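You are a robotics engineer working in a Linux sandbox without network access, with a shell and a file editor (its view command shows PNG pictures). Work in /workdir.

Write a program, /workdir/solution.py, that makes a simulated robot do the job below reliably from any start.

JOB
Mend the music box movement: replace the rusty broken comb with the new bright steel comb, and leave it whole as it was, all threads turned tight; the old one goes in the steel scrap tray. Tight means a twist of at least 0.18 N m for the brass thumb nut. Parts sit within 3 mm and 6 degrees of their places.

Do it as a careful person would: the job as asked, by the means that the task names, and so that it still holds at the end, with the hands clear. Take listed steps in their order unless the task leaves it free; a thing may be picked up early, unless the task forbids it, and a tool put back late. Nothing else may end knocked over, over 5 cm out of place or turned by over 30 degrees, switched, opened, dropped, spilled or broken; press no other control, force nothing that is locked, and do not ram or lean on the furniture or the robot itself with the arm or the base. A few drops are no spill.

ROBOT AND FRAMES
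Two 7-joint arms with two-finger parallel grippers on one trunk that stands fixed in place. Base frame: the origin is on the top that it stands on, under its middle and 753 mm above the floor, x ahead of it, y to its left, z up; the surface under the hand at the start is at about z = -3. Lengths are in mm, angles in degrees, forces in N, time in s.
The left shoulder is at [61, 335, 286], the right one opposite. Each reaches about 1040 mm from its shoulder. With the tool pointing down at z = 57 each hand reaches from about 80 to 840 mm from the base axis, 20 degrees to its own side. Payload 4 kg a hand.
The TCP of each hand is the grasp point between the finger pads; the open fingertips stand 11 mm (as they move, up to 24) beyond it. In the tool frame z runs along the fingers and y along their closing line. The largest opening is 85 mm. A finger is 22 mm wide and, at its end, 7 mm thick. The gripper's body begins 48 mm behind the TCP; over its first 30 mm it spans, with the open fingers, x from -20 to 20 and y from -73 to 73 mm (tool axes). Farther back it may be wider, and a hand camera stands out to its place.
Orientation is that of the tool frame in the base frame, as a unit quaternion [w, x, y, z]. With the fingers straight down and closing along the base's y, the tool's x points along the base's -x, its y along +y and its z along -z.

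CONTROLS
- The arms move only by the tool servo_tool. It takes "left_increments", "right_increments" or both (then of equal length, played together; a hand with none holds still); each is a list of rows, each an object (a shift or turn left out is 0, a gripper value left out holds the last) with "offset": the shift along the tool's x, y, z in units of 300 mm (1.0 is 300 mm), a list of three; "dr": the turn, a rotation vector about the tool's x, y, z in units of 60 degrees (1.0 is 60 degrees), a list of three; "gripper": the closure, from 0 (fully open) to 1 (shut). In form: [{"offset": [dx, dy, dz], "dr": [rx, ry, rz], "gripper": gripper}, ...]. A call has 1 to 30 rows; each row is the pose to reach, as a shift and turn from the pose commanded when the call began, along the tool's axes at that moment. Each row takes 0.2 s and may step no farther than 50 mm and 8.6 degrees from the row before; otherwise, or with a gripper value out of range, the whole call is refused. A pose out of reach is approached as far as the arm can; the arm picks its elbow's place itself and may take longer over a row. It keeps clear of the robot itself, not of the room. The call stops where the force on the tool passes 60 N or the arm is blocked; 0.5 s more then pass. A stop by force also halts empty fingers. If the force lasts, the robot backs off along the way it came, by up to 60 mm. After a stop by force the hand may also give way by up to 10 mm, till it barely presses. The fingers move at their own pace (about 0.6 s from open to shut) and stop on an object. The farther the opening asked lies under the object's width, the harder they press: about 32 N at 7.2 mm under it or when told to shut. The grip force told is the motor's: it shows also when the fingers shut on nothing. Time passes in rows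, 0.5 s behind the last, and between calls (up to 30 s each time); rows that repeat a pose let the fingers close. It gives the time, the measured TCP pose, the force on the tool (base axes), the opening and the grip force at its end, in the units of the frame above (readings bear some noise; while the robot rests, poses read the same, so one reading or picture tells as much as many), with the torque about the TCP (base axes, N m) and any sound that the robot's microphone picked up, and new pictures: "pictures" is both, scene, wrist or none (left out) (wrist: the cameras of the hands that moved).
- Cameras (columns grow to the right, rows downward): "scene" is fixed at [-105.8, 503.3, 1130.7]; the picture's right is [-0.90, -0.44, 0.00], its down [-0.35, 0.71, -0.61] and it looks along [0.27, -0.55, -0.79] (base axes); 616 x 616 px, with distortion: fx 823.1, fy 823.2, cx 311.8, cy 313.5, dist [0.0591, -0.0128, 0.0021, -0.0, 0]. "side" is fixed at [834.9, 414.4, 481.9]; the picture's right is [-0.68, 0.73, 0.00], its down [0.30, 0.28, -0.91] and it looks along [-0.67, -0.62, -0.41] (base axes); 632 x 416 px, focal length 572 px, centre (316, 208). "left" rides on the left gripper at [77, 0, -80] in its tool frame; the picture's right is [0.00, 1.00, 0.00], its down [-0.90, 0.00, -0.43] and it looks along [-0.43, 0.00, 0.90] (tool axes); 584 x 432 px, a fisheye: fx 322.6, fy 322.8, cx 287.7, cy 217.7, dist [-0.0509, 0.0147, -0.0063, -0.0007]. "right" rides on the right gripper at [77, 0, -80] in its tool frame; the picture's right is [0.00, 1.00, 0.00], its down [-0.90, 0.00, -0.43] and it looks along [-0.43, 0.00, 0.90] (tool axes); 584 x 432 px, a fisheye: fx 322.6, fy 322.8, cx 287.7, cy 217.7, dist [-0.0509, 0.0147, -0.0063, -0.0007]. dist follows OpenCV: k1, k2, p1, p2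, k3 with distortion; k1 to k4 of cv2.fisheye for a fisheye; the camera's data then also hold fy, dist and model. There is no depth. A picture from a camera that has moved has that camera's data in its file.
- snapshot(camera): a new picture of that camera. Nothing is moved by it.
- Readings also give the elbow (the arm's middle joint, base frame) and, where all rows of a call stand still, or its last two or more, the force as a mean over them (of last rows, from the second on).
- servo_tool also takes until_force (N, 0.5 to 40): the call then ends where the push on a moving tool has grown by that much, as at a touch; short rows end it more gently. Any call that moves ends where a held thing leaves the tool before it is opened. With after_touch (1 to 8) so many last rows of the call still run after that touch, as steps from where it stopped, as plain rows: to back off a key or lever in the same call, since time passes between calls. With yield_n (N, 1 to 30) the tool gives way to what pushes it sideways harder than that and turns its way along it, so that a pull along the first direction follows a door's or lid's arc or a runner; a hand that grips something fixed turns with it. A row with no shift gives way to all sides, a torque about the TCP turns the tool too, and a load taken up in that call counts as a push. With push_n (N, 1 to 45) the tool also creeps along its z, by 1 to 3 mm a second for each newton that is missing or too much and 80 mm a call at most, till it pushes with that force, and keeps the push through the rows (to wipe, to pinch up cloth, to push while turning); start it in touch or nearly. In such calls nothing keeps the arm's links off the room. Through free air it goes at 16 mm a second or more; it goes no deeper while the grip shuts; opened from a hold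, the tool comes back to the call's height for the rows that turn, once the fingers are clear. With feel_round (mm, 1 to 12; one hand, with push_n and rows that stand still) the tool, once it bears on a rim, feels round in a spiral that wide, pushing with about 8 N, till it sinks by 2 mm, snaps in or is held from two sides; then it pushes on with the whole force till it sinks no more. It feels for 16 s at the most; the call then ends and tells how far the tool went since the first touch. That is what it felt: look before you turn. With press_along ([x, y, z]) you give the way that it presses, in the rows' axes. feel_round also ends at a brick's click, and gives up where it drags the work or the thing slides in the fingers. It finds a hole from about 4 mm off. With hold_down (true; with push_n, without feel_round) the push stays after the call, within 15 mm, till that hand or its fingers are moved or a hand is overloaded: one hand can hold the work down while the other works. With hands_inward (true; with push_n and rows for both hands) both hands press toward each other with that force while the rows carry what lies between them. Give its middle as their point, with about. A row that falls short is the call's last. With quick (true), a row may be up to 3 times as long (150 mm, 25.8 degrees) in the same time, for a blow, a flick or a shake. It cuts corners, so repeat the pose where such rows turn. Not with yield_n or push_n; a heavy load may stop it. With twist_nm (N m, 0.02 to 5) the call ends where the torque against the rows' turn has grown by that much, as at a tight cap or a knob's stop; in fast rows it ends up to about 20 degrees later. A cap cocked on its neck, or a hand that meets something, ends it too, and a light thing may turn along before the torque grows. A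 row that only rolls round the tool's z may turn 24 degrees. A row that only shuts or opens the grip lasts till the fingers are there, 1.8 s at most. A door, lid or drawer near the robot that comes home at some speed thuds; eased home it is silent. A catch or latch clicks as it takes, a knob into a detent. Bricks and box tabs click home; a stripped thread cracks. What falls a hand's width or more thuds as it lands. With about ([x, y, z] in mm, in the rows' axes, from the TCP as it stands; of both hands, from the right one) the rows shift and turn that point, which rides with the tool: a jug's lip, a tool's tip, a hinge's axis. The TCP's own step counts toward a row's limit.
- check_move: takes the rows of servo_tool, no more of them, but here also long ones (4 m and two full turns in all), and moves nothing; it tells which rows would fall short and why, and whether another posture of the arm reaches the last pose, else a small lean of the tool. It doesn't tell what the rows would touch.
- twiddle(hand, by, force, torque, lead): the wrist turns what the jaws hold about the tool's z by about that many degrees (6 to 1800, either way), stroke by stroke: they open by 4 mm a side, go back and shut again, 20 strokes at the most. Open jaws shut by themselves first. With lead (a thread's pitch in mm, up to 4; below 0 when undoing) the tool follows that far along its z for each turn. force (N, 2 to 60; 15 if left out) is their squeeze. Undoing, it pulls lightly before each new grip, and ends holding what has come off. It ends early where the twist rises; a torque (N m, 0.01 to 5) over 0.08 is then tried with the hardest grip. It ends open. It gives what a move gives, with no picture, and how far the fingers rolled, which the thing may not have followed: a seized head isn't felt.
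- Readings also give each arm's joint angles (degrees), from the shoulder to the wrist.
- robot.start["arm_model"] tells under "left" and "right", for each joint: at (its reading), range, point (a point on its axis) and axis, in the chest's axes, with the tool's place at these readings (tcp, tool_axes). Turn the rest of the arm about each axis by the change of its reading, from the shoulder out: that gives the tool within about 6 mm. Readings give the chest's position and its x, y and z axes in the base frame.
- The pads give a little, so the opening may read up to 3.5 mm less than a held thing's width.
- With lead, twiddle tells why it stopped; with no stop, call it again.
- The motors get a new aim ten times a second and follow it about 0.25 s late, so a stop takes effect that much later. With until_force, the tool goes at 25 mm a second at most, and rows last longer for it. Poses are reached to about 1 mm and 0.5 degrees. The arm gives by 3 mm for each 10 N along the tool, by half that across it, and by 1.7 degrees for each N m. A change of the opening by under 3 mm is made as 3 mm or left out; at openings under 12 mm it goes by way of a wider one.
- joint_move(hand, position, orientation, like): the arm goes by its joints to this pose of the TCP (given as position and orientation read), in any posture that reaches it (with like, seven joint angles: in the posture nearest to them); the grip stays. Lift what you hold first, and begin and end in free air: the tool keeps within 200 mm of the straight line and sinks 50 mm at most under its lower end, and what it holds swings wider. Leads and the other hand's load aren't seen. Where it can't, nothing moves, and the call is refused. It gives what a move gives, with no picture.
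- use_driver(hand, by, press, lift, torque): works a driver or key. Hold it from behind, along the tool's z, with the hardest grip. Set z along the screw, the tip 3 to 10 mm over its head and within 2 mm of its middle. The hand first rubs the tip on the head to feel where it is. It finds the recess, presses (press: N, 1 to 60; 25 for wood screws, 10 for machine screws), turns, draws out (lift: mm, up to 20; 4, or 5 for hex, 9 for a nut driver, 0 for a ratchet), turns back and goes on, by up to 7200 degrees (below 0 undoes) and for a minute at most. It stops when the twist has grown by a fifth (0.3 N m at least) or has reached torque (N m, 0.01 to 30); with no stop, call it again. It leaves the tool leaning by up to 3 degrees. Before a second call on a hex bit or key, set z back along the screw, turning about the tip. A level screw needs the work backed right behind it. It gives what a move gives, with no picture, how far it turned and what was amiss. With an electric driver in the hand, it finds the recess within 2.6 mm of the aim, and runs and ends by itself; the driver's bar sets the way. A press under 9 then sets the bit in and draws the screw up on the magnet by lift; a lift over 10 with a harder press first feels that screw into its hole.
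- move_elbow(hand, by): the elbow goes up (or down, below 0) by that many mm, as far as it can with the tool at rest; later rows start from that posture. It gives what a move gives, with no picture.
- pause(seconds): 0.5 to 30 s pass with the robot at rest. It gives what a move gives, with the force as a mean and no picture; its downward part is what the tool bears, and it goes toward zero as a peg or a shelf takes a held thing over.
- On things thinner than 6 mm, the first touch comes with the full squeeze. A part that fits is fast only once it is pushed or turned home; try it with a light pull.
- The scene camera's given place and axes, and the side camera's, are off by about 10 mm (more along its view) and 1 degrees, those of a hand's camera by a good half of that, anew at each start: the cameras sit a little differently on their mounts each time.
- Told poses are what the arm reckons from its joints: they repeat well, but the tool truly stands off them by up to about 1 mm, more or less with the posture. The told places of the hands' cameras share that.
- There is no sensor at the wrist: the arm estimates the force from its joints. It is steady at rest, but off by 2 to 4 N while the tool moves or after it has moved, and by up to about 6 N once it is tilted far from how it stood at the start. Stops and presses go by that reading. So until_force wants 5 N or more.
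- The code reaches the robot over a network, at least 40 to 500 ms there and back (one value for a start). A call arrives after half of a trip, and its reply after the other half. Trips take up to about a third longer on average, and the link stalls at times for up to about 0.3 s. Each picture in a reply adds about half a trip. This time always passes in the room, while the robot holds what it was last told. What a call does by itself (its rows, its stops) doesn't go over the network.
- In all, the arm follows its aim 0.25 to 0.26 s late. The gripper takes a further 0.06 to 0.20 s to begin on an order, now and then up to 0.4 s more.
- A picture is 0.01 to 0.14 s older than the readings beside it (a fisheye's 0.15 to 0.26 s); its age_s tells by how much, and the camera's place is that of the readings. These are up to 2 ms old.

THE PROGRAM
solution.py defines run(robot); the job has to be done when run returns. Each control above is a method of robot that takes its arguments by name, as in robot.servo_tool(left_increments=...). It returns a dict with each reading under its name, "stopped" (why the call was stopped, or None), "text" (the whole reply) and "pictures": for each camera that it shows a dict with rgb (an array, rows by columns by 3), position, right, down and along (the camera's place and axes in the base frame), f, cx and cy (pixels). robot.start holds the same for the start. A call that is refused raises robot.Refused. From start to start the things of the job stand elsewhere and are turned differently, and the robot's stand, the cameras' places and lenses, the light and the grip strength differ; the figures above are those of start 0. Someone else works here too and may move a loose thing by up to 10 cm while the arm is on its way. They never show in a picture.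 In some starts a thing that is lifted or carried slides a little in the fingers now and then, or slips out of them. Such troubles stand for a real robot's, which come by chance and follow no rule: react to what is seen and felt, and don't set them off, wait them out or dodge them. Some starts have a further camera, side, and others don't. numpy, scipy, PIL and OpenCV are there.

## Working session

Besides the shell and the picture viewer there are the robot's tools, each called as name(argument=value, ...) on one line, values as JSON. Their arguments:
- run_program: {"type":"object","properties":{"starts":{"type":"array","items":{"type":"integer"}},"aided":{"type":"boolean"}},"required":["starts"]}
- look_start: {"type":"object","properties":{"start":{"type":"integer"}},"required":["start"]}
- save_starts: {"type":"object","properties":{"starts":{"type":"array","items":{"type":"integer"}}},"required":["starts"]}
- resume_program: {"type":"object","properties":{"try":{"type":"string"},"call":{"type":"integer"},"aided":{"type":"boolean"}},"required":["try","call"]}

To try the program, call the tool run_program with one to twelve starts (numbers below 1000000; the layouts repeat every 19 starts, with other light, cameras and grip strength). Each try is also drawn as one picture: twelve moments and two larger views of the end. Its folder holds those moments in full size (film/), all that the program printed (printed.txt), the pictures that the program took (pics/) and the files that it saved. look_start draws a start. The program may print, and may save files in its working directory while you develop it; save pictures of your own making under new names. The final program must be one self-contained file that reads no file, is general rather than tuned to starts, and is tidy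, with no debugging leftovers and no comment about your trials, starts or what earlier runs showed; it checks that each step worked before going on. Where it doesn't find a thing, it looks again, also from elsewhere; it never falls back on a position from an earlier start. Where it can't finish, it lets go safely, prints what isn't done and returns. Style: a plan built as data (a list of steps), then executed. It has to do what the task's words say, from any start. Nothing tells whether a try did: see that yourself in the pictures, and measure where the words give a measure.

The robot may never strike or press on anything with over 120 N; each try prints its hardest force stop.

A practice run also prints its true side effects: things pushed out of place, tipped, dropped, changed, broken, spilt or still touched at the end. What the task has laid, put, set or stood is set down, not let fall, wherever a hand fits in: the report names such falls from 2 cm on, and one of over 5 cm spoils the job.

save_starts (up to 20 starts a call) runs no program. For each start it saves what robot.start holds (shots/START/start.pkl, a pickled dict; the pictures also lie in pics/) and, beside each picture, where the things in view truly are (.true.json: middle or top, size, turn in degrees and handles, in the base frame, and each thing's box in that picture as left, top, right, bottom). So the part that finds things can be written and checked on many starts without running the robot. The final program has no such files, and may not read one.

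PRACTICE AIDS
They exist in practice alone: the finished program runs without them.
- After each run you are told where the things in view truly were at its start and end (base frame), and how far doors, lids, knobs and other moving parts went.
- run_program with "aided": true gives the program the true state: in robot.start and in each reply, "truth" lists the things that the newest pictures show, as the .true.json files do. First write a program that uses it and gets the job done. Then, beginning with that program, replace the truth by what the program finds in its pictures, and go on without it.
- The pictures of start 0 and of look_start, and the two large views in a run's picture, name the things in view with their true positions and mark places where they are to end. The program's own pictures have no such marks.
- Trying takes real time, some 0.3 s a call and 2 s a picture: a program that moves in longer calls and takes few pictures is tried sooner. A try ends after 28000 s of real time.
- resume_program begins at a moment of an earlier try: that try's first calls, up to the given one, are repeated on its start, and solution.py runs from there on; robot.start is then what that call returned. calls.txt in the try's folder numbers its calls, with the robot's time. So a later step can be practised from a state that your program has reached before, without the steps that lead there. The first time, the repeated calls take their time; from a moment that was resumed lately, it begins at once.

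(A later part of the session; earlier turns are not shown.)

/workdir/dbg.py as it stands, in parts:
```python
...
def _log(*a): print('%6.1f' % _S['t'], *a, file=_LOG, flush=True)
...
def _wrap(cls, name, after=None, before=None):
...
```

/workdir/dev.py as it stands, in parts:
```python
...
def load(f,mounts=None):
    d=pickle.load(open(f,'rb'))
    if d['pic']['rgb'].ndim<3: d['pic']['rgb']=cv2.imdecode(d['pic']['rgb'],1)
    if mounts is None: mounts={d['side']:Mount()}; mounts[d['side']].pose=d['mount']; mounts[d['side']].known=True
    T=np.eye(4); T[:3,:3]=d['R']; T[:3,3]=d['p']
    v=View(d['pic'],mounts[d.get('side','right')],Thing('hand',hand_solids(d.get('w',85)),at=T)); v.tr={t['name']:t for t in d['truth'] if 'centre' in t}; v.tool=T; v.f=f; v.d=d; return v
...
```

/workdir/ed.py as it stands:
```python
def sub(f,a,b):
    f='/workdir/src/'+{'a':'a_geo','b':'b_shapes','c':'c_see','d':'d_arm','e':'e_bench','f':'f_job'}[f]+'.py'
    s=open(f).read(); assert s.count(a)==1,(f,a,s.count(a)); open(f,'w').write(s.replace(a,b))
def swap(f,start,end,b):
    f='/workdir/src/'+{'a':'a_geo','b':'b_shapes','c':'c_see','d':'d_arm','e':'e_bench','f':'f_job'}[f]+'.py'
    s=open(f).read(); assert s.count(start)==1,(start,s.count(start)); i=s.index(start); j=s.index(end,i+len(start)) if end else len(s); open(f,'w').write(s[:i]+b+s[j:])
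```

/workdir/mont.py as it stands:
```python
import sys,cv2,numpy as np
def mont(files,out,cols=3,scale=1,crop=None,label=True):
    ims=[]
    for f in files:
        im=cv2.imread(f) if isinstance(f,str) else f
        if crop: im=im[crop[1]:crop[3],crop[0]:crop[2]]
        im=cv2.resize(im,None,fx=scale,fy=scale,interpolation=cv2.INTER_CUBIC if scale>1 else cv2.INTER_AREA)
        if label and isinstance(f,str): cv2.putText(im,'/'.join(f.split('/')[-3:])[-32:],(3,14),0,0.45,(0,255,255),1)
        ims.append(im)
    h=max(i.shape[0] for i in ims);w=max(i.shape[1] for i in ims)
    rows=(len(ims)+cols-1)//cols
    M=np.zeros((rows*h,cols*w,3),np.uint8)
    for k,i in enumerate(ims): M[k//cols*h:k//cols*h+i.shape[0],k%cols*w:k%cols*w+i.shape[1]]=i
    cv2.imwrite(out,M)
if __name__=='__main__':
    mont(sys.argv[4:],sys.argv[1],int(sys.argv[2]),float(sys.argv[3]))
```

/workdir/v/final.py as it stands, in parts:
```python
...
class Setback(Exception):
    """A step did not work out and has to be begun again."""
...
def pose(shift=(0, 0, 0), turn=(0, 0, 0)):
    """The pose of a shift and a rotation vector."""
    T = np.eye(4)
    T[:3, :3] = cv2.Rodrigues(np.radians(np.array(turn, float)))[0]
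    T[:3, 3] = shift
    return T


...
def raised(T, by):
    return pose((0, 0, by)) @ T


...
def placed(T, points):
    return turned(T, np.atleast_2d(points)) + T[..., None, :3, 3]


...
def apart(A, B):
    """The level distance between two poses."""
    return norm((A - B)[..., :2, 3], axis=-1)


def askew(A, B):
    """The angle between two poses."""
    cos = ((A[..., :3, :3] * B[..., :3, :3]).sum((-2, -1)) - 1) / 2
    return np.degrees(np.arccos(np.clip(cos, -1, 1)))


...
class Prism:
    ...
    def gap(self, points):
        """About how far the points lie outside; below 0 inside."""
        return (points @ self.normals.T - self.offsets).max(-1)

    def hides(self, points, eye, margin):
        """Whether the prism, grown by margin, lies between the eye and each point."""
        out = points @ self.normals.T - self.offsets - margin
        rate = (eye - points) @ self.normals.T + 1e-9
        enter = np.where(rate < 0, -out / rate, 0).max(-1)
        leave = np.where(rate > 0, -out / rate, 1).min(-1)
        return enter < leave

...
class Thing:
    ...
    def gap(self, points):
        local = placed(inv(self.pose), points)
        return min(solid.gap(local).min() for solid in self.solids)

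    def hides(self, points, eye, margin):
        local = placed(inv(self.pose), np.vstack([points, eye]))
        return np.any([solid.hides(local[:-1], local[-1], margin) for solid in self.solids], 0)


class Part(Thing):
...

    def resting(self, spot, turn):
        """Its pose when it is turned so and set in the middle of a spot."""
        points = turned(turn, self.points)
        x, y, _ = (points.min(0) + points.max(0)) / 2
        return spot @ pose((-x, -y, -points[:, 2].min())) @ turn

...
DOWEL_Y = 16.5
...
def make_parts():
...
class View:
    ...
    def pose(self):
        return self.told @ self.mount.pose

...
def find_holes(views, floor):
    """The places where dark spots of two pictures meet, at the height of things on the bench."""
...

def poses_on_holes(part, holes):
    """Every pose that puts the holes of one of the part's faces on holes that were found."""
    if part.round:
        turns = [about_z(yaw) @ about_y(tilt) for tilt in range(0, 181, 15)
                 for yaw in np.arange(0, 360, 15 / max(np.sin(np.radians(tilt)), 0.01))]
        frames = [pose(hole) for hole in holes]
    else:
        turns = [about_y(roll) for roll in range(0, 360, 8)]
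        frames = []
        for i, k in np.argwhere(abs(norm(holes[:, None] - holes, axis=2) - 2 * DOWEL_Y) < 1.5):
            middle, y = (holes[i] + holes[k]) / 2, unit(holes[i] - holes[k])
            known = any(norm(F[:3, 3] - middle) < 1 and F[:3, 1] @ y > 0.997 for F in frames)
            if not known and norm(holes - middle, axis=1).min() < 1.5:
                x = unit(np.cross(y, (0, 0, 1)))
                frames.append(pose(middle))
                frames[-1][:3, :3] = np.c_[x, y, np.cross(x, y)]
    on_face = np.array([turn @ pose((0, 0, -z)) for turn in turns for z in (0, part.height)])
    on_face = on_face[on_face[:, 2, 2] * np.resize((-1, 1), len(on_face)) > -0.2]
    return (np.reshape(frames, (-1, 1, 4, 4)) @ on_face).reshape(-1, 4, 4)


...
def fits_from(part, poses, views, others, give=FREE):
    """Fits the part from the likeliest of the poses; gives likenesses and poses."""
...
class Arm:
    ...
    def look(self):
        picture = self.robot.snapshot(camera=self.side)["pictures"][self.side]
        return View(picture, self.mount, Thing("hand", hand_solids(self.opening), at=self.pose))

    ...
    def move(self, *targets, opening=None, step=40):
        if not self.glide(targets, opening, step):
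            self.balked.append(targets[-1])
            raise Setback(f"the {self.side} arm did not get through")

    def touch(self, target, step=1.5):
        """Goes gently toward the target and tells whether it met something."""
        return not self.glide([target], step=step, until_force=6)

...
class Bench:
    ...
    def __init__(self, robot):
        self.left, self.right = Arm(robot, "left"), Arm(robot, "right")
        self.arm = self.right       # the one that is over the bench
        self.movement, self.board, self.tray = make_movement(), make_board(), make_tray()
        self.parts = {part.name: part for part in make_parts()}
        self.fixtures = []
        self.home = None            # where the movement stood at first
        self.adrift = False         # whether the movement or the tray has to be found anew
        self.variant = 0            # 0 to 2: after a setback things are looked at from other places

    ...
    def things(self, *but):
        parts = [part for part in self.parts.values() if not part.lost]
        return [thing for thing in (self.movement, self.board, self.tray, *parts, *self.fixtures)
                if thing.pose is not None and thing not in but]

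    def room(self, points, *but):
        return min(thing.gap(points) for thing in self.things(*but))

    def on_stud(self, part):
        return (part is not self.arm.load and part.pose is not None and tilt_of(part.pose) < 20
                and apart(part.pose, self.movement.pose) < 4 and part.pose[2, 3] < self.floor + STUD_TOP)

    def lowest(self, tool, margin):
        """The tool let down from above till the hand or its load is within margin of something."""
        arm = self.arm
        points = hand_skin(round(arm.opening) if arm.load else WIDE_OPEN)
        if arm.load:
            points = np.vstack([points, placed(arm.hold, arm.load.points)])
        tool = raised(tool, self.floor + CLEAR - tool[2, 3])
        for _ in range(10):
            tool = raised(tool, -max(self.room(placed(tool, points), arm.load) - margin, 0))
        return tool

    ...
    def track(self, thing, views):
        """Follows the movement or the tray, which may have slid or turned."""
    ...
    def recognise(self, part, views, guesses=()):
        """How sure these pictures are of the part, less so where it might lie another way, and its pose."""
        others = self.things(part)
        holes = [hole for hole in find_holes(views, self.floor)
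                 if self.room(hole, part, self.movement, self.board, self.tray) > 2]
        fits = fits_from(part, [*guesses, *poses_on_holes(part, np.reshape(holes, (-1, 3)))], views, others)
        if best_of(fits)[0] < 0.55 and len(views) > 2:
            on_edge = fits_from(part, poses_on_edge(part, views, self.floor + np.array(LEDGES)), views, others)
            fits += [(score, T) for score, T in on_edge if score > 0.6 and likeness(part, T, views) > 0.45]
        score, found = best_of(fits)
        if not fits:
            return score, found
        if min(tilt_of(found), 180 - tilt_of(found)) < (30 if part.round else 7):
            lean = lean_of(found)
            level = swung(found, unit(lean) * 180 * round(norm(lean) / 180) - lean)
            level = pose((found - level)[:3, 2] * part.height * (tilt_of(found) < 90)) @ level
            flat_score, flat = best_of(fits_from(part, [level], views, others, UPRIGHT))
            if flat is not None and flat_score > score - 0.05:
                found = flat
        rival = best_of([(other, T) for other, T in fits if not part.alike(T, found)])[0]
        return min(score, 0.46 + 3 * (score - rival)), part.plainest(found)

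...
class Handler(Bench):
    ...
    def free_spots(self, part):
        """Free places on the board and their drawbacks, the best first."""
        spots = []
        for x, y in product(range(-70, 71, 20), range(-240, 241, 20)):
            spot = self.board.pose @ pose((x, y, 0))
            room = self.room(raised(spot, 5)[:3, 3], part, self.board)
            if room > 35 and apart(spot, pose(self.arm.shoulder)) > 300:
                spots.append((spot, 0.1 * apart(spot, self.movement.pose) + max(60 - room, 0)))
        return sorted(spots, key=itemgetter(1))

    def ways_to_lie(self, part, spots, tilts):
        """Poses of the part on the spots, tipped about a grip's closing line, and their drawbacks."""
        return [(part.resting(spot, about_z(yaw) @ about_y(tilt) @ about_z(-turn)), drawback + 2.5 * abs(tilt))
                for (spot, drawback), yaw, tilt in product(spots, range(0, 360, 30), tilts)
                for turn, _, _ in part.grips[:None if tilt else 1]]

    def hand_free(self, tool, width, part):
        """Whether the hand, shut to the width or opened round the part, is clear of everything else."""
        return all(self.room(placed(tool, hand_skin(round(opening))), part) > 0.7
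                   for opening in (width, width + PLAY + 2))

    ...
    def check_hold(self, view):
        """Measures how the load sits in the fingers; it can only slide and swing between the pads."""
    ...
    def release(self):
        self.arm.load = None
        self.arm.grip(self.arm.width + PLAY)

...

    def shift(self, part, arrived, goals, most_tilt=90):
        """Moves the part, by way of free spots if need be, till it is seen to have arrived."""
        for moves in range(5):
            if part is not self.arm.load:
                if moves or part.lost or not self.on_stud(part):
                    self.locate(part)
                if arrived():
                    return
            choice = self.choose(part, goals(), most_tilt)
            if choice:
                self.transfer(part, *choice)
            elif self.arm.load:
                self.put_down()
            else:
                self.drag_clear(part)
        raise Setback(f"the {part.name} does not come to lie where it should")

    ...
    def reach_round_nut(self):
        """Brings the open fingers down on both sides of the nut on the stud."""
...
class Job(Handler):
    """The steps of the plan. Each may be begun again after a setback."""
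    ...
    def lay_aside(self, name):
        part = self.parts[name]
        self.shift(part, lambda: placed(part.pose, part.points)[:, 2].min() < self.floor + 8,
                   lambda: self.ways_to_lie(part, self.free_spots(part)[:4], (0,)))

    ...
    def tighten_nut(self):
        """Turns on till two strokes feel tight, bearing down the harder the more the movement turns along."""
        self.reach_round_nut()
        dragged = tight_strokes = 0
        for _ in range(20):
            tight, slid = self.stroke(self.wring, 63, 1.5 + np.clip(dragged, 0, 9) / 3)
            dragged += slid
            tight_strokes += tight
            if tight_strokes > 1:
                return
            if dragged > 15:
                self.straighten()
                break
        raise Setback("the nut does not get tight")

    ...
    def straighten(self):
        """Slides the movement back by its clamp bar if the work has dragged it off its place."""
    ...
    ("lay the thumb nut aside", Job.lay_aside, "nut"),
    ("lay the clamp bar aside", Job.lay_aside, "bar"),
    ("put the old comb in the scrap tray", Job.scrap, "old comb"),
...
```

```bash
cd /workdir && cat src/a_geo.py src/d_arm.py; cat dbg.py build.py lg.sh
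```

```text
"""Replace the broken comb of a music box movement.

Things are found by fitting their edges and holes to pictures of the hand cameras.
Lengths are in mm, angles in degrees, poses are 4 x 4 matrices in the base frame.
"""
from contextlib import contextmanager, suppress
from copy import copy
from functools import lru_cache
from itertools import combinations, islice, product
from operator import itemgetter

import cv2
import numpy as np
from numpy.linalg import inv, norm
from scipy.ndimage import maximum_filter1d
from scipy.spatial.transform import Rotation


class Setback(Exception):
    """A step did not work out and has to be begun again."""


# ---------------------------------------------------------------- geometry

def pose(shift=(0, 0, 0), turn=(0, 0, 0)):
    """The pose of a shift and a rotation vector."""
    T = np.eye(4)
    T[:3, :3] = cv2.Rodrigues(np.radians(np.array(turn, float)))[0]
    T[:3, 3] = shift
    return T


def about_y(angle):
    return pose(turn=(0, angle, 0))


def about_z(angle):
    return pose(turn=(0, 0, angle))


def raised(T, by):
    return pose((0, 0, by)) @ T


def swung(T, turn):
    """The pose turned about its own origin by a rotation vector of the outer frame."""
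    return pose(T[:3, 3], turn) @ pose(-T[:3, 3]) @ T


def turn_of(T):
    return Rotation.from_matrix(T[:3, :3]).as_rotvec(degrees=True)


def turned(T, vectors):
    return vectors @ np.swapaxes(T[..., :3, :3], -1, -2)


def placed(T, points):
    return turned(T, np.atleast_2d(points)) + T[..., None, :3, 3]


def unit(v):
    return v / np.maximum(norm(v, axis=-1, keepdims=True), 1e-9)


def wrap(angle, middle=0):
    return (angle - middle + 180) % 360 - 180 + middle


def bearing(v):
    return np.degrees(np.arctan2(v[..., 1], v[..., 0]))


def tilt_of(T):
    return np.degrees(np.arccos(np.clip(T[..., 2, 2], -1, 1)))


def lean_of(T):
    """The rotation vector that takes the vertical to the z axis of T."""
    axis = np.cross((0, 0, 1), T[:3, 2])
    return unit(axis if norm(axis) > 1e-6 else T[:3, 1]) * tilt_of(T)


def yaw_of(T):
    return np.degrees(np.arctan2(T[..., 1, 0] - T[..., 0, 1], T[..., 0, 0] + T[..., 1, 1]))


def apart(A, B):
    """The level distance between two poses."""
    return norm((A - B)[..., :2, 3], axis=-1)


def askew(A, B):
    """The angle between two poses."""
    cos = ((A[..., :3, :3] * B[..., :3, :3]).sum((-2, -1)) - 1) / 2
    return np.degrees(np.arccos(np.clip(cos, -1, 1)))


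DOWN = np.diag([-1.0, 1, -1, 1])


def tool_at(place, yaw, pitch=0):
    """A pose with the fingers down; at yaw 0 the hand camera is on the -x side."""
    return pose(place, (0, 0, yaw)) @ DOWN @ about_y(pitch)


# ---------------------------------------------------------------- shapes

class Prism:
    """A convex upright prism over an outline that runs anticlockwise."""

    def __init__(self, outline, low, high):
        self.low, self.high = low, high
        self.corners = np.c_[outline, np.zeros(len(outline))]
        self.sides = np.roll(self.corners, -1, 0) - self.corners
        self.outward = unit(np.cross(self.sides, (0, 0, 1)))
        self.normals = np.vstack([self.outward, (0, 0, 1), (0, 0, -1)])
        self.offsets = np.r_[(self.outward * self.corners).sum(1), high, -low]

    def gap(self, points):
        """About how far the points lie outside; below 0 inside."""
        return (points @ self.normals.T - self.offsets).max(-1)

    def hides(self, points, eye, margin):
        """Whether the prism, grown by margin, lies between the eye and each point."""
        out = points @ self.normals.T - self.offsets - margin
        rate = (eye - points) @ self.normals.T + 1e-9
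        enter = np.where(rate < 0, -out / rate, 0).max(-1)
        leave = np.where(rate > 0, -out / rate, 1).min(-1)
        return enter < leave

    def rim(self, top, spacing):
        """Rows of point, tangent and the normals of the two faces, round the top or the foot."""
        lengths = norm(self.sides, axis=1)
        ends = np.cumsum(lengths)
        along = np.arange(spacing / 2, ends[-1], spacing)
        k = np.searchsorted(ends, along)
        tangents = unit(self.sides)[k]
        points = self.corners[k] + tangents * (along - (ends - lengths)[k])[:, None]
        points[:, 2] = self.high if top else self.low
        face = np.tile((0, 0, 1 if top else -1), (len(k), 1))
        return np.stack([points, tangents, face, self.outward[k]], 1)

    def edges(self, spacing):
        """Like rim, for all the edges."""
        posts = [(corner + (0, 0, z), (0, 0, 1), self.outward[k - 1], self.outward[k])
                 for k, corner in enumerate(self.corners)
                 for z in np.arange(self.low + spacing, self.high - 1, spacing)]
        return np.vstack([self.rim(True, spacing), self.rim(False, spacing),
                          np.reshape(posts, (-1, 4, 3))])


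def block(x, y, z, chamfer=0):
    (x0, x1), (y0, y1), c = x, sorted(y), chamfer
    outline = [(x0 + c, y0), (x1 - c, y0), (x1, y0 + c), (x1, y1 - c),
               (x1 - c, y1), (x0 + c, y1), (x0, y1 - c), (x0, y0 + c)]
    return Prism(outline if c else outline[::2], *z)


def disc(radius, z, middle=(0, 0), sides=16):
    a = np.arange(sides) * 2 * np.pi / sides
    return Prism(radius * np.c_[np.cos(a), np.sin(a)] + middle, *z)



# ---------------------------------------------------------------- arms

WIDE_OPEN = 85


class Arm:
    """An arm with its gripper and camera, moved by poses in the base frame."""

    def __init__(self, robot, side):
        self.robot, self.side = robot, side
        self.sign = 1 if side == "left" else -1
        self.shoulder = np.array((61, 335 * self.sign, 286))
        self.mount = Mount()
        self.load = None        # the part in the fingers
        self.hold = None        # its pose in the tool frame
        self.width = None       # the opening at which it was gripped
        self.balked = []        # poses that it failed to get to
        self.idle_twists = []   # what the torque has read with nothing gripped
        self.read(robot.start)
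        self.aim = self.pose

    def read(self, reply):
        turn = Rotation.from_quat(np.roll(reply[f"{self.side}_orientation"], -1))
        self.pose = pose(reply[f"{self.side}_position"], turn.as_rotvec(degrees=True))
        self.opening = reply[f"{self.side}_gripper_width"]
        torque = reply[f"{self.side}_ft_torque"][2]
        if reply[f"{self.side}_grip_force"] < 5:
            self.idle_twists.append(torque)
        self.twist = torque - np.median(self.idle_twists[-15:])

    def look(self):
        picture = self.robot.snapshot(camera=self.side)["pictures"][self.side]
        return View(picture, self.mount, Thing("hand", hand_solids(self.opening), at=self.pose))

    def easy_yaw(self, tools):
        """The yaw from which the wrist can roll equally far both ways at these places."""
        return bearing(self.shoulder - tools[..., :3, 3]) - 20 * self.sign

    def above(self, target, turn=0):
        """The tool pointing down at the place of a pose, turned from its easiest yaw."""
        return tool_at(target[:3, 3], self.easy_yaw(target) + turn)

    def strain(self, tools):
        """How awkward these tool poses are; infinite where the arm should not go."""
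        roll = abs(wrap(yaw_of(tools @ DOWN) - self.easy_yaw(tools)))
        tilt = tilt_of(tools @ DOWN)
        wrist = tools[..., :3, 3] - 315 * tools[..., :3, 2]
        cramped = norm(wrist - self.shoulder, axis=-1) < 285
        balks = sum((apart(tools, T) < 40) & (askew(tools, T) < 12) for T in self.balked)
        barred = cramped | (roll > 140) | (tilt > 62) | (balks > 1)
        return np.where(barred, np.inf, tilt + (roll / 35) ** 2 + 100 * balks)

    def way_out(self):
        """Poses that lead from over the bench to where the hand waits, out of the other's way."""
        stops = ((280, 100, 250, 90), (340, 420, 350, 90), (210, 620, 350, 160))
        return [tool_at((x, y * self.sign, z), yaw * self.sign) for x, y, z, yaw in stops]

    def path(self, targets, step, turn):
        """Poses from the present aim through the targets that never wind the wrist up."""
        poses = []
        for ends in zip([self.aim, *targets], targets):
            middle = self.easy_yaw(ends[0])
            a, b = (np.r_[T[:3, 3], lean_of(T @ DOWN), wrap(yaw_of(T @ DOWN), wrap(self.easy_yaw(T), middle))]
                    for T in ends)
            shift, lean, roll = (norm(change) for change in np.split(b - a, (3, 6)))
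            count = int(max(shift / step, (lean + roll) / turn)) + 2
            poses += [pose(v[:3], v[3:6]) @ about_z(v[6]) @ DOWN for v in np.linspace(a, b, count)[1:]]
        return poses

    def rows(self, poses, opening=None):
        grip = {} if opening is None else {"gripper": float(1 - min(opening, WIDE_OPEN) / WIDE_OPEN)}
        rows = [{"offset": (step[:3, 3] / 300).tolist(), "dr": (turn_of(step) / 60).tolist(), **grip}
                for step in inv(self.aim) @ poses]
        return {f"{self.side}_increments": rows}

    def reaches(self, targets):
        poses = self.path(targets, 400, 45)[:30]
        return "every row is in reach" in self.robot.check_move(**self.rows(poses))["text"]

    def servo(self, poses, opening=None, **limits):
        """Plays the poses in one call and tells whether the tool got to the last."""
        reply = self.robot.servo_tool(**self.rows(poses, opening), **limits)
        self.read(reply)
        miss, way = (norm((poses[-1] - T)[:3, 3]) for T in (self.pose, self.aim))
        arrived = not reply["stopped"] and miss < 6 + 0.02 * way and askew(poses[-1], self.pose) < 4
        as_asked = arrived and "push_n" not in limits and "out of reach" not in reply["text"]
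        self.aim = poses[-1] if as_asked else self.pose
        if self.load:
            part = self.load
            part.pose = self.pose @ self.hold
            if self.opening < self.width - 8 or "left the tool" in str(reply["stopped"]):
                self.load, part.lost = None, True
                raise Setback(f"the {part.name} slipped out of the fingers")
        return arrived

    def glide(self, targets, opening=None, step=40, **limits):
        """Goes through the targets and tells whether nothing stopped the tool."""
        poses = self.path(targets, step, 8)
        return all(self.servo(poses[k:k + 20], opening, **limits) for k in range(0, len(poses), 20))

    def move(self, *targets, opening=None, step=40):
        if not self.glide(targets, opening, step):
            self.balked.append(targets[-1])
            raise Setback(f"the {self.side} arm did not get through")

    def touch(self, target, step=1.5):
        """Goes gently toward the target and tells whether it met something."""
        return not self.glide([target], step=step, until_force=6)

    def settle(self, target):
        """Goes to the target and takes out what the tool stays off it."""
        for share in (0.8, 0.5, 0.3, 0):
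            self.move(target, step=10)
            if apart(self.pose, target) < 0.4:
                return
            self.aim = pose(share * (self.pose - target)[:3, 3]) @ target

    def roll(self, angle, lead=0, step=20, **limits):
        """Screws the tool clockwise by less than half a turn, and tells how far it got."""
        start, angles = self.pose, np.linspace(0, angle, int(abs(angle) / step) + 2)[1:]
        self.servo([self.aim @ pose((0, 0, lead * a / 360), (0, 0, a)) for a in angles], **limits)
        return wrap(yaw_of(inv(start) @ self.pose), angle)

    def grip(self, opening):
        self.servo([self.aim], opening)

    def unwind(self, target):
        """Goes to the target by the joints, into a posture with the elbow up and the wrist free."""
        swing = -self.sign * bearing(target[:3, 3] - self.shoulder)
        roll = -self.sign * wrap(yaw_of(target @ DOWN) - self.easy_yaw(target))
        like = np.array((swing - 15 - 0.2 * roll, 25, -25 - 0.28 * roll, 110, 15, 50, 0.82 * roll))
        turn = np.roll(Rotation.from_matrix(target[:3, :3]).as_quat(), 1)
        self.read(self.robot.joint_move(hand=self.side, position=target[:3, 3].tolist(),
                                        orientation=turn.tolist(), like=like.tolist()))
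        self.aim = self.pose


# ================================================================ practice logging (not in the final file)
import pickle as _pk, time as _tm, traceback as _tb
np.set_printoptions(suppress=True, precision=1, linewidth=200)
_LOG = open('log.txt', 'w'); _S = {'t': 0, 'n': 0, 'tr': {}, 'job': None, 'calls': 0}
_N = {'nut':'brass thumb nut','bar':'black clamp bar','old comb':'rusty broken comb','new comb':'bright steel comb','movement':'music box movement','tray':'steel scrap tray','board':'red project board'}
def _log(*a): print('%6.1f' % _S['t'], *a, file=_LOG, flush=True)
def _err(thing, T=None):
    T = thing.pose if T is None else T
    if T is None: return 'None'
    c = placed(T, {'nut':(0,0,7.5),'bar':(0,0,4.5),'movement':(30,0,37),'tray':(0,0,9),'board':(0,0,-4)}.get(thing.name,(13.5,0,5.5)))[0]
    s = '%s at%s y%.0f t%.0f' % (thing.name, c, yaw_of(T), tilt_of(T)); t = _S['tr'].get(_N[thing.name])
    if t: s += ' ERR%s y%.0f (t%s)' % (c - t['centre'], wrap(yaw_of(T) - t['yaw'] - 90), t.get('tilt'))
    return s
class _R:
    def __init__(s, r): s.r = r; s.start = r.start; s.Refused = r.Refused
    def __getattr__(s, name):
        def f(**kw):
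            _S['calls'] += 1
            r = getattr(s.r, name)(**kw); _S['t'] = r.get('time_s', _S['t'])
            for t in r.get('truth') or []:
                if 'centre' in t: _S['tr'][t['name']] = t
            side = kw.get('hand') or kw.get('camera') or ('left' if 'left_increments' in kw else 'right')
            ex = ' | '.join(l for l in r['text'].split('\n') if not l.startswith(('time_s','left_','right_','chest','left joints','right joints')) and 'stops so far' not in l and 'as much as' not in l)
            if name == 'snapshot':
                a = getattr(_S['job'], side); _S['n'] += 1; p = dict(r['pictures'][side]); p['rgb'] = cv2.imencode('.png', p['rgb'])[1]; j = _S['job']
                _pk.dump({'pic': p, 'truth': list(_S['tr'].values()), 'p': a.pose[:3,3], 'R': a.pose[:3,:3], 'w': a.opening, 'side': side, 'mount': a.mount.pose, 'poses': {t.name: t.pose for t in (j.movement, j.board, j.tray, *j.parts.values())}, 'lost': [q.name for q in j.parts.values() if q.lost], 'hold': a.hold, 'load': a.load and a.load.name}, open('v%03d.pkl' % _S['n'], 'wb'))
                _log('   . look', _S['n'])
            elif name == 'check_move': _log('   . check', ex[:200])
            elif name == 'pause': _S.setdefault('tz', []).append(r['right_ft_torque'][2])
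            else:
                q = r[side+'_orientation']; T = pose(r[side+'_position'], Rotation.from_quat(q[1:]+q[:1]).as_rotvec(degrees=True))
                _log('   .', side[0], '#%d' % _S['calls'], T[:3,3], 'y%.0f t%.0f' % (yaw_of(T@DOWN), tilt_of(T@DOWN)), 'F', np.array(r[side+'_contact_force']), 'Tz', r[side+'_ft_torque'][2], 'w', r[side+'_gripper_width'], 'g%.0f' % r[side+'_grip_force'], 'J', np.round(r[side+'_joint angles']).astype(int), *[k for k in kw if k in ('until_force','feel_round','like')], ex[:160])
            return r
        return f
def _wrap(cls, name, after=None, before=None):
    f = getattr(cls, name)
    def g(self, *a, **k):
        if before: _log(name, before(self, *a))
        t0 = _tm.process_time()
        try: r = f(self, *a, **k)
        except Setback as e:
            if not getattr(e, 'seen', 0): e.seen = 1; _log('SETBACK in', name, e)
            raise
        if after: _log(name, after(self, r, *a), '(%.0fs)' % (_tm.process_time() - t0))
        return r
    setattr(cls, name, g)
def _hold(h): return '%s p%.1f' % (h[:3,3], np.degrees(np.arctan2(h[0,2], -h[2,2])))
_wrap(Job, 'carry_out', None, lambda s, f, *a: '==== %s %s #%d' % (f.__name__, a, _S['calls']))
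_wrap(Job, 'track', lambda s, r, t, v: '%s L%.2f' % (_err(t), likeness(t, t.pose, v, s.things(t))))
_wrap(Job, 'find_large', lambda s, r, t, v, *a: '%s L%.2f' % (_err(t), likeness(t, t.pose, [v], [])))
_wrap(Job, 'calibrate', lambda s, r, v, g: '%s L%.2f mount %s %s' % (_err(s.movement), likeness(s.movement, s.movement.pose, v, []), s.arm.mount.pose[:3,3], turn_of(s.arm.mount.pose)))
_wrap(Job, 'recognise', lambda s, r, p, v, *a: '%s v%d-%d %.2f %s' % (p.name, _S['n']-len(v)+1, _S['n'], r[0], r[1] is not None and _err(p, r[1])))
_wrap(Job, 'choose', lambda s, r, p, *a: r and '%s hold %s w%d goal %s t%.0f' % (p.name, _hold(r[0]), r[1], (inv(s.movement.pose) @ r[2])[:3,3], tilt_of(r[2])))
_wrap(Job, 'check_hold', lambda s, r, v: 'v%d %s %s L%.2f' % (_S['n'], _hold(s.arm.hold), _err(s.arm.load), likeness(s.arm.load, s.arm.load.pose, [v], [])), lambda s, v: _hold(s.arm.hold) + ' ' + _err(s.arm.load))
_wrap(Job, 'stroke', lambda s, r, f, *a: '%s %s out %.0f drag %.1f up %.0f nut %s mv %s' % (f.__name__, np.array(a), *r, s.turned_up(), *[(_S['tr'].get(_N[n]) or {}).get('yaw') for n in ('nut', 'movement')]))
_wrap(Job, 'release', None, lambda s: s.arm.load and '%s h%.1f' % (_err(s.arm.load), s.arm.load.pose[2,3] - s.floor))
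for _n in ('keep_in_sight', 'take', 'carry', 'slip_on', 'set_down', 'draw_off', 'locate', 'shift', 'reach_round_nut', 'recover', 'put_down'): _wrap(Job, _n)
_mv = Arm.move
def _m(self, *t, **k):
    _mv(self, *t, **k)
    if k.get('step') == 10: _log('settle miss', (self.pose - t[-1])[:3, 3])
Arm.move = _m
_init = Job.__init__
def _i(self, robot): _S['job'] = self; _init(self, robot)
Job.__init__ = _i
_run = run
def run(robot):
    try: _run(_R(robot))
    except Exception: _log(_tb.format_exc()); raise
_wrap(Job, 'drag_clear', lambda s, r, p: 'done', lambda s, p: 'SETBACK drag ' + _err(p))
import glob,sys
s='\n\n\n'.join(open(f).read().strip('\n') for f in sorted(glob.glob('/workdir/src/*.py')))+'\n'
for f in sys.argv[1:]: s+=open(f).read()
open('/workdir/solution.py','w').write(s); compile(s,'solution.py','exec'); print(len(s.split('\n')),'lines')
#!/bin/bash
for d in "$@"; do echo "== $d"; grep -E 'SETBACK|Traceback|Error' $d/log.txt | cut -c1-140 | head -10
echo "spins $(grep -c 'stroke spin' $d/log.txt) twiststops $(grep -c 'torque grew' $d/log.txt) wring $(grep -c 'stroke wring' $d/log.txt) $(grep 'stroke wring' $d/log.txt | tail -1 | sed -E 's/.*(out .*) \(.*/\1/') feel $(grep -c feel_round $d/log.txt) reach $(grep -c 'out of reach' $d/log.txt) end $(tail -1 $d/log.txt | cut -c1-7)"
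grep recognise $d/log.txt | sed -E 's/.*recognise (\S+).* v([0-9-]+) (\S+).*/\1:\2:\3/' | tr '\n' ' ' | cut -c1-520; echo; done
```

```bash
cd /workdir && ls runs | tail -14; ls runs/029_*700022* | head; d=$(ls -d runs/029_*700022*); cat $d/printed.txt; wc -l $d/calls.txt; tail -3 $d/calls.txt | cut -c1-300; cat ed.py; cat dev.py | head -40; cat t27.py
```

```text
028_start83456
028_start94567
029_start700017
029_start700018
029_start700019
029_start700020
029_start700021
029_start700022
029_start700023
029_start700024
029_start700025
029_start700026
029_start700027
029_start700028
calls.txt
film
film.png
pics
printed.txt
solution.py
Setback: the nut slipped out of the fingers
Setback: the nut does not get tight
Setback: the nut does not get tight
Setback: the nut does not get tight
The comb is replaced and the nut is tight.
559 runs/029_start700022/calls.txt
557 964.2 s servo_tool
558 969.0 s servo_tool
559 973.9 s joint_move
def sub(f,a,b):
    f='/workdir/src/'+{'a':'a_geo','b':'b_shapes','c':'c_see','d':'d_arm','e':'e_bench','f':'f_job'}[f]+'.py'
    s=open(f).read(); assert s.count(a)==1,(f,a,s.count(a)); open(f,'w').write(s.replace(a,b))
def swap(f,start,end,b):
    f='/workdir/src/'+{'a':'a_geo','b':'b_shapes','c':'c_see','d':'d_arm','e':'e_bench','f':'f_job'}[f]+'.py'
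    s=open(f).read(); assert s.count(start)==1,(start,s.count(start)); i=s.index(start); j=s.index(end,i+len(start)) if end else len(s); open(f,'w').write(s[:i]+b+s[j:])
# scratch helpers for offline work on recorded pictures
import glob,pickle,numpy as np,cv2
from mont import mont
np.set_printoptions(suppress=True,precision=2,linewidth=200)
exec(''.join(open(f).read() for f in sorted(glob.glob('/workdir/src/*.py'))))
NAMES={'nut':'brass thumb nut','bar':'black clamp bar','old comb':'rusty broken comb','new comb':'bright steel comb','movement':'music box movement','tray':'steel scrap tray','board':'red project board'}
def load(f,mounts=None):
    d=pickle.load(open(f,'rb'))
    if d['pic']['rgb'].ndim<3: d['pic']['rgb']=cv2.imdecode(d['pic']['rgb'],1)
    if mounts is None: mounts={d['side']:Mount()}; mounts[d['side']].pose=d['mount']; mounts[d['side']].known=True
    T=np.eye(4); T[:3,:3]=d['R']; T[:3,3]=d['p']
    v=View(d['pic'],mounts[d.get('side','right')],Thing('hand',hand_solids(d.get('w',85)),at=T)); v.tr={t['name']:t for t in d['truth'] if 'centre' in t}; v.tool=T; v.f=f; v.d=d; return v
def truepose(v,name):
    t=v.tr[NAMES[name]]; off={'nut':(0,0,-7.5),'bar':(0,0,-4.5),'movement':(-30,0,-37),'tray':(0,0,-9),'board':(0,0,4)}.get(name,(-13.5,0,-5.5))
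    return pose(t['centre'],(0,0,t['yaw']+90))@pose(off)
def err(T,T0): return np.r_[(T-T0)[:3,3],turn_of(inv(T0)@T)].round(1)
def draw(v,things,others=(),k=2,crop=None):
    im=cv2.resize(np.uint8(v.rgb[:,:,::-1]),None,fx=k,fy=k,interpolation=cv2.INTER_CUBIC); pt=lambda u:tuple(((u+.5)*k-.5).round().astype(int).tolist())
    for t in things:
        pl,px,n,f=v.outline(t,t.pose); f&=v.sees(pl,[t]+[o for o in others if o is not t])
        for u in px[f]: cv2.circle(im,pt(u),1,(255,60,0),-1)
    for u in v.spots: cv2.drawMarker(im,pt(u),(0,255,0),0,5)
    if crop:
        c=np.clip(pt(v.project(things[0].pose[:3,3])[0]),crop,np.array(im.shape[1::-1])-crop); im=im[c[1]-crop:c[1]+crop,c[0]-crop:c[0]+crop]
    return im
RUNS=['runs/010_start2']+sorted(glob.glob('runs/011_*'))
import glob,re,numpy as np,sys
for d in sorted(glob.glob('runs/'+sys.argv[1])):
    L=open(d+'/log.txt').read().split('\n'); idle=[]; on=False; out=[]
    for l in L:
        if '==== tighten' in l: on=True
        if '==== straighten' in l: on=False
        m=re.search(r'\. r #.* Tz (\S+) w (\S+) g(\d+)',l)
        if m:
            t,w,g=map(float,m.groups())
            if g<5: idle.append(t); out+=['|']*(on and out[-1:]!=['|'])
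            elif on: out.append('%d'%round(100*(t-np.median(idle[-15:]))))
    print(d[14:],' '.join(out))
```

```bash
cd /workdir && cat > e1.py <<'EOF'
from ed import *
sub('c','''def poses_on_holes(part, holes):''','''def covered_holes(holes, covers):
    """The places under the covers that would make a row of three with two holes that were found."""
    spans = norm(holes[:, None] - holes, axis=2)
    thirds = [holes[i] + share * (holes[k] - holes[i]) for span, share in ((DOWEL_Y, 2), (2 * DOWEL_Y, 0.5))
              for i, k in np.argwhere(abs(spans - span) < 0.7)]
    return np.reshape([hole for hole in thirds if any(cover.gap(hole) < 8 for cover in covers)], (-1, 3))


def poses_on_holes(part, holes):''')
sub('e','''        holes = [hole for hole in find_holes(views, self.floor)
                 if self.room(hole, part, self.movement, self.board, self.tray) > 2]
        fits = fits_from(part, [*guesses, *poses_on_holes(part, np.reshape(holes, (-1, 3)))], views, others)
''','''        holes = find_holes(views, self.floor)
        holes = holes[[self.room(hole, part, self.movement, self.board, self.tray) > 2 for hole in holes]]
        holes = np.vstack([holes, covered_holes(holes, [] if part.round else self.loose(part))])
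        fits = fits_from(part, [*guesses, *poses_on_holes(part, holes)], views, others)
''')
sub('e','''    def lowest(self, tool, margin):''','''    def loose(self, but):
        """The other parts that lie about."""
        return [part for part in self.parts.values() if part in self.things(but) and not self.on_stud(part)]

    def lowest(self, tool, margin):''')
sub('f','''                if arrived():
                    return
            choice =''','''                if arrived():
                    return
                if self.uncover(part):
                    continue
            choice =''')
sub('f','''    def shift(self, part, arrived, goals, most_tilt=90):''','''    def uncover(self, part):
        """Takes away another part that lies on this one, and tells whether there was one."""
        for other in self.loose(part):
            if other.lies_on(part):
                self.shift(other, lambda: not other.lies_on(part), lambda: self.ways_aside(other))
                return True
        return False

    def shift(self, part, arrived, goals, most_tilt=90):''')
sub('f','''    def hand_free(self, tool, width, part):''','''    def ways_aside(self, part):
        return self.ways_to_lie(part, self.free_spots(part)[:4], (0,))

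    def hand_free(self, tool, width, part):''')
sub('f','''                   lambda: self.ways_to_lie(part, self.free_spots(part)[:4], (0,)))''','''                   lambda: self.ways_aside(part))''')
sub('b','''    def resting(self, spot, turn):''','''    def lies_on(self, other):
        """Whether it is in the way of lifting the other."""
        points = placed(other.pose, other.points)
        return min(self.gap(points + (0, 0, rise)) for rise in (4, 8, 12)) < min(self.gap(points) - 1, -1.5)

    def resting(self, spot, turn):''')
EOF
python e1.py && python build.py dbg.py
```

```text
1626 lines
```

```bash
cd /workdir && cat > e1.py <<'EOF'
from ed import *
swap('b','    def lies_on(self, other):','    def resting(','''    def lies_on(self, other):
        mine, its = placed(self.pose, self.points), placed(other.pose, other.points)
        over_it = other.hides(mine, its.mean(0) - (0, 0, 5000), -0.7)
        return over_it.mean() > 0.03 and mine[:, 2].mean() > its[:, 2].mean()

''')
EOF
python e1.py && python build.py dbg.py && python - <<'EOF'
from dev import *
nut,bar,old,new=make_parts()
new.pose=pose((0,0,0))
for T in (pose((0,0,11)),pose((-21,0,0)),pose((-15,30,6),(-15,0,0)),pose((25,0,11))):
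    bar.pose=T; nut.pose=T; print(bar.lies_on(new),new.lies_on(bar),nut.lies_on(new))
h=np.zeros((0,3)); print(h[[]].shape, covered_holes(h[[]],[bar]).shape)
EOF
```

```text
1626 lines
True False True
False False True
True False True
True False True
(0, 3) (0, 3)
```

run_program(starts=[700026,700022])

```text
start 700026: the program ran to its end; ended at 804 s after 394 calls; force stops 0; side effects: none; picture: runs/030_start700026/film.png
truly, at the start (base frame, mm): music box movement middle [299.0, 17.0, 38.0], turned -86.0 degrees; bright steel comb middle [281.0, 180.0, 6.0], turned 165.0 degrees; black clamp bar middle [269.0, 15.0, 56.0], turned -86.0 degrees; brass thumb nut middle [269.0, 15.0, 68.0], turned -86.0 degrees; rusty broken comb middle [283.0, 16.0, 46.0], turned -86.0 degrees; steel scrap tray top [292.0, -174.0, 5.0], turned -86.0 degrees; music box movement leaflet middle [520.0, -3.0, 125.0], turned -88.0 degrees; steel scrap tray middle [292.0, -174.0, 10.0], turned -86.0 degrees; red project board middle [299.0, 17.0, -3.0], turned -86.0 degrees; red model lodge middle [686.0, 206.0, 65.0], turned 94.0 degrees; green model mill middle [678.0, 319.0, 67.0], turned 94.0 degrees; blue model chapel middle [715.0, -230.0, 74.0], turned 94.0 degrees; black light hub middle [697.0, 44.0, 27.0], turned 94.0 degrees
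truly, at the end (base frame, mm): music box movement middle [298.0, 15.0, 38.0], turned -91.0 degrees; bright steel comb middle [282.0, 15.0, 46.0], turned -91.0 degrees; black clamp bar middle [268.0, 15.0, 56.0], turned -92.0 degrees; brass thumb nut middle [268.0, 15.0, 68.0], turned -86.0 degrees; rusty broken comb middle [291.0, -175.0, 10.0], turned -176.0 degrees; steel scrap tray top [291.0, -174.0, 5.0], turned -86.0 degrees
The comb is replaced and the nut is tight.

start 700022: the program ran to its end; ended at 741 s after 404 calls; force stops 0; side effects: none; picture: runs/030_start700022/film.png
truly, at the start (base frame, mm): music box movement middle [299.0, -1.0, 45.0], turned -91.0 degrees; bright steel comb middle [203.0, 188.0, 14.0], turned -19.0 degrees; black clamp bar middle [269.0, -1.0, 63.0], turned -91.0 degrees; brass thumb nut middle [269.0, -1.0, 75.0], turned -91.0 degrees; rusty broken comb middle [283.0, -1.0, 53.0], turned -91.0 degrees; steel scrap tray top [275.0, -191.0, 12.0], turned -91.0 degrees; music box movement leaflet middle [524.0, 13.0, 132.0], turned -91.0 degrees; steel scrap tray middle [275.0, -191.0, 17.0], turned -91.0 degrees; green model mill middle [704.0, 266.0, 74.0], turned 89.0 degrees; red model lodge middle [701.0, 153.0, 72.0], turned 89.0 degrees; red project board middle [299.0, -1.0, 4.0], turned -91.0 degrees; yellow model bakery middle [695.0, -171.0, 69.0], turned 89.0 degrees; blue model chapel middle [693.0, -284.0, 81.0], turned 89.0 degrees; black light hub middle [698.0, -9.0, 34.0], turned 89.0 degrees; white plug middle [800.0, 194.0, 15.0], turned 89.0 degrees
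truly, at the end (base frame, mm): music box movement middle [302.0, -2.0, 45.0], turned -91.0 degrees; bright steel comb middle [286.0, -2.0, 53.0], turned -91.0 degrees; black clamp bar middle [272.0, -2.0, 63.0], turned -91.0 degrees; brass thumb nut middle [272.0, -2.0, 75.0], turned -96.0 degrees; rusty broken comb middle [277.0, -191.0, 17.0], turned -180.0 degrees; steel scrap tray top [276.0, -191.0, 12.0], turned -91.0 degrees
The comb is replaced and the nut is tight.
```

```bash
cd /workdir && d=runs/029_start700022; awk '{print $1,$2,$4}' $d/calls.txt | awk '{if($3=="snapshot"){printf "%s(%d) ",$1,n;n=0}else n++}' | cut -c1-1400; echo; ls $d/pics | tail -4; cat mont.py; python t27.py '030_*'; ./lg.sh runs/030_* | cut -c1-300
```

```text
7(6) 9(1) 11(1) 13(1) 19(5) 21(1) 24(2) 26(1) 29(2) 36(6) 42(5) 45(2) 51(5) 56(4) 61(4) 66(4) 71(4) 76(4) 81(4) 86(4) 91(4) 96(4) 101(4) 106(4) 111(4) 114(2) 116(1) 122(5) 124(1) 131(6) 133(1) 135(1) 142(6) 144(1) 148(3) 153(4) 161(7) 163(1) 167(3) 172(4) 176(3) 178(1) 185(6) 187(1) 190(2) 193(2) 197(3) 201(3) 203(1) 206(2) 211(4) 213(1) 220(6) 222(1) 226(3) 231(4) 236(4) 245(8) 247(1) 250(2) 252(1) 254(1) 256(1) 260(3) 262(1) 266(3) 271(4) 276(4) 283(6) 285(1) 288(2) 290(1) 294(3) 298(3) 302(3) 311(8) 313(1) 316(2) 322(5) 327(4) 332(4) 337(4) 342(4) 347(4) 352(4) 357(4) 362(4) 367(4) 372(4) 377(4) 382(4) 385(2) 400(14) 415(14) 422(6) 436(13) 439(2) 446(6) 450(3) 465(14) 468(2) 475(6) 479(3) 493(13) 496(2) 503(6) 507(3) 520(12) 528(7) 532(3) 539(6) 542(2) 544(1) 546(1) 554(7) 556(1) 

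603_left.json
603_left.png
606_left.json
606_left.png
import sys,cv2,numpy as np
def mont(files,out,cols=3,scale=1,crop=None,label=True):
    ims=[]
    for f in files:
        im=cv2.imread(f) if isinstance(f,str) else f
        if crop: im=im[crop[1]:crop[3],crop[0]:crop[2]]
        im=cv2.resize(im,None,fx=scale,fy=scale,interpolation=cv2.INTER_CUBIC if scale>1 else cv2.INTER_AREA)
        if label and isinstance(f,str): cv2.putText(im,'/'.join(f.split('/')[-3:])[-32:],(3,14),0,0.45,(0,255,255),1)
        ims.append(im)
    h=max(i.shape[0] for i in ims);w=max(i.shape[1] for i in ims)
    rows=(len(ims)+cols-1)//cols
    M=np.zeros((rows*h,cols*w,3),np.uint8)
    for k,i in enumerate(ims): M[k//cols*h:k//cols*h+i.shape[0],k%cols*w:k%cols*w+i.shape[1]]=i
    cv2.imwrite(out,M)
if __name__=='__main__':
    mont(sys.argv[4:],sys.argv[1],int(sys.argv[2]),float(sys.argv[3]))
700022 | 10 9 4 13 3 0 7 12 10 6 6 | 13 13 13 8 11 20 14 17 47 23 57 | 2 6 48 |
700026 | 4 6 5 18 21 23 43 47 | 8 7 54 21 12 13 -18 48 48 42 |
== runs/030_start700022
spins 26 twiststops 0 wring 3 out 1 drag 0.0 up -101 nut None mv None feel 0 reach 0 end  740.7 
new:1-4:0.00 new:5-6:0.81 new:7-8:0.75 nut:28-29:0.85 bar:34-35:0.85 old:45-46:0.72 new:47-48:0.74 new:52-53:0.85 bar:54-55:0.85 bar:59-60:0.74 nut:61-62:0.86 nut:66-67:0.72 nut:87-88:0.59 nut:87-89:0.61 old:90-91:0.71 

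== runs/030_start700026
spins 26 twiststops 0 wring 2 out 1 drag 4.8 up -62 nut None mv None feel 0 reach 0 end  803.5 
new:1-4:0.86 new:5-6:0.82 nut:26-27:0.85 bar:32-33:0.86 old:43-44:0.75 new:45-46:0.82 new:50-51:0.82 bar:52-53:0.85 bar:57-58:0.75 nut:59-60:0.85 nut:64-65:0.70 nut:84-85:0.61 nut:84-86:0.63 old:87-88:0.75 
```

```bash
cd /workdir && cat > e1.py <<'EOF'
from ed import *
sub('f','''            if dragged > 15:
                self.straighten()
                break
''','''            if askew(self.movement.pose, self.home) > 15:
                self.straighten()
                self.reach_round_nut()
''')
sub('f','''        arm = self.arm
        if apart(goal, self.tray.pose) < 40:
            self.track(self.tray, [arm.look()])
        if not arm.touch(raised(goal @ inv(arm.hold), -25)):
            raise Setback(f"nothing bears the {arm.load.name}")
        self.release()
''','''        arm, part, into_tray = self.arm, self.arm.load, apart(goal, self.tray.pose) < 40
        if into_tray:
            self.track(self.tray, [arm.look()])
        if not arm.touch(raised(goal @ inv(arm.hold), -25)):
            raise Setback(f"nothing bears the {part.name}")
        if part.pose[2, 3] > goal[2, 3] + 5 and not into_tray and len(self.taken) < 4:
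            self.taken.append(goal)
            arm.move(raised(arm.aim, 15), step=5)
            self.check_hold(arm.look())
            raise Setback(f"something lies where the {part.name} was to go")
        self.release()
''')
sub('f','''            room = self.room(raised(spot, 5)[:3, 3], part, self.board)
''','''            room = min([self.room(raised(spot, 5)[:3, 3], part, self.board),
                        *(apart(spot, place) - 45 for place in self.taken)])
''')
sub('e','''        self.home = None ''','''        self.taken = []             # spots that seemed free, but where something was felt
        self.home = None ''')
sub('f','''    ("lay the clamp bar aside"''','''    ("see where the new comb lies now", Job.find, "new comb"),
    ("lay the clamp bar aside"''')
EOF
python e1.py; cat dbg2.py | head -30; grep -h 'release' runs/02[78]_*/log.txt | grep -vE 'h(3[6-9]|[4-6][0-9])\.' | sed -E 's/.*release (\w+).* t([0-9]+) h(\S+)/\1 \3/' | sort -k1,1 -k2,2n | awk '{a[$1]=a[$1]" "$2}END{for(k in a)print k,a[k]}'
cat > dbg4.py <<'EOF'

# forced: the first way aside of nut and bar lies on the new comb
_wa = Job.ways_aside; _F = {'nut': 1, 'bar': 1}
def _ways(self, part):
    if _F.get(part.name):
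        _F[part.name] = 0
        rng = np.random.default_rng(int(abs(self.home[0, 3]) * 1000)); mode = int(abs(self.arm.robot.start['right_position'][0])) % 3
        c = self.parts['new comb'].pose
        _log('SETBACK forced', part.name, 'mode', mode)
        if mode == 0 or (mode == 1) == (part.name == 'bar'):
            if mode: self.taken = [pose((2000, 0, 0))] * 4
            off = (rng.uniform(-14, 4), rng.choice((-1, 1)) * rng.uniform(10, 28 if part.name == 'bar' else 24), 0)
            return self.ways_to_lie(part, [(c @ pose(off), 0)], (0,))
    return _wa(self, part)
Job.ways_aside = _ways
_hf = Job.hand_free
def _h(self, tool, width, part):
    c = self.parts['new comb']; keep = c.lost
    if part.name in _F and (self.on_stud(part) or apart(part.pose, self.movement.pose) < 10): c.lost = True
    r = _hf(self, tool, width, part); c.lost = keep; return r
Job.hand_free = _h
_wrap(Job, 'uncover', lambda s, r, p: 'SETBACK ' * r + str(r))
EOF
python build.py dbg.py dbg4.py
```

```text
# ---- practice only: let go of the load on the way, to exercise the recovery
_rng = None; _D = {'left': None, 'n': 0}
_take0, _servo0 = Job.take, Arm.servo
def _arm_drop(job, on_stud):
    global _rng
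    _rng = _rng or np.random.default_rng(int(abs(job.movement.pose[0, 3]) * 1000) % 99991)
    _D['left'] = _rng.uniform(8, 110 if on_stud else 260) if _rng.random() < 0.45 and _D['n'] < 4 else None
def _take(self, part, *a): _arm_drop(self, self.on_stud(part)); return _take0(self, part, *a)
Job.take = _take
_spin0 = Job.spin_nut_to
def _spin(self, to): _spin0(self, to); _arm_drop(self, True)
Job.spin_nut_to = _spin
def _servo(self, poses, opening=None, **limits):
    if self.load and _D['left'] is not None and not limits:
        way = np.cumsum(norm(np.diff([T[:3, 3] for T in (self.aim, *poses)], axis=0), axis=1))
        if way[-1] > _D['left']:
            k = int(np.searchsorted(way, _D['left'])); _D['left'] = None; _D['n'] += 1
            _servo0(self, poses[:k + 1], opening)
            part, self.load = self.load, None
            _log('SETBACK (drop)', part.name, (inv(_S['job'].movement.pose) @ part.pose)[:3, 3])
            _servo0(self, [self.aim], self.width + 5)
            part.lost = True
            e = Setback("drop"); e.seen = 1; raise e
        _D['left'] -= way[-1]
    return _servo0(self, poses, opening, **limits)
Arm.servo = _servo
nut  -0.7 -0.2 -0.1 -0.1 -0.1 -0.0 -0.0 0.0 0.1 0.1 0.1 0.1 0.1 0.1 0.1 0.1 0.1 0.2 0.6 0.6 1.0 1.0 3.5 14.9
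new  -1.1 -0.5 -0.0 -0.0
old  3.9 3.9 3.9 3.9 4.0 4.0 4.1 4.1 4.1 4.2 4.2 4.2 4.2 4.2 4.2 4.2 4.3 4.3 4.4 4.4 4.5 4.6 5.4 7.0
bar  -0.1 -0.1 -0.0 0.0 0.0 0.1 0.2 0.2 0.2 0.2 0.2 0.3 0.3 0.3 0.3 0.4 0.5 0.5 0.5 0.6 1.0 1.0 1.3 3.5
1656 lines
```

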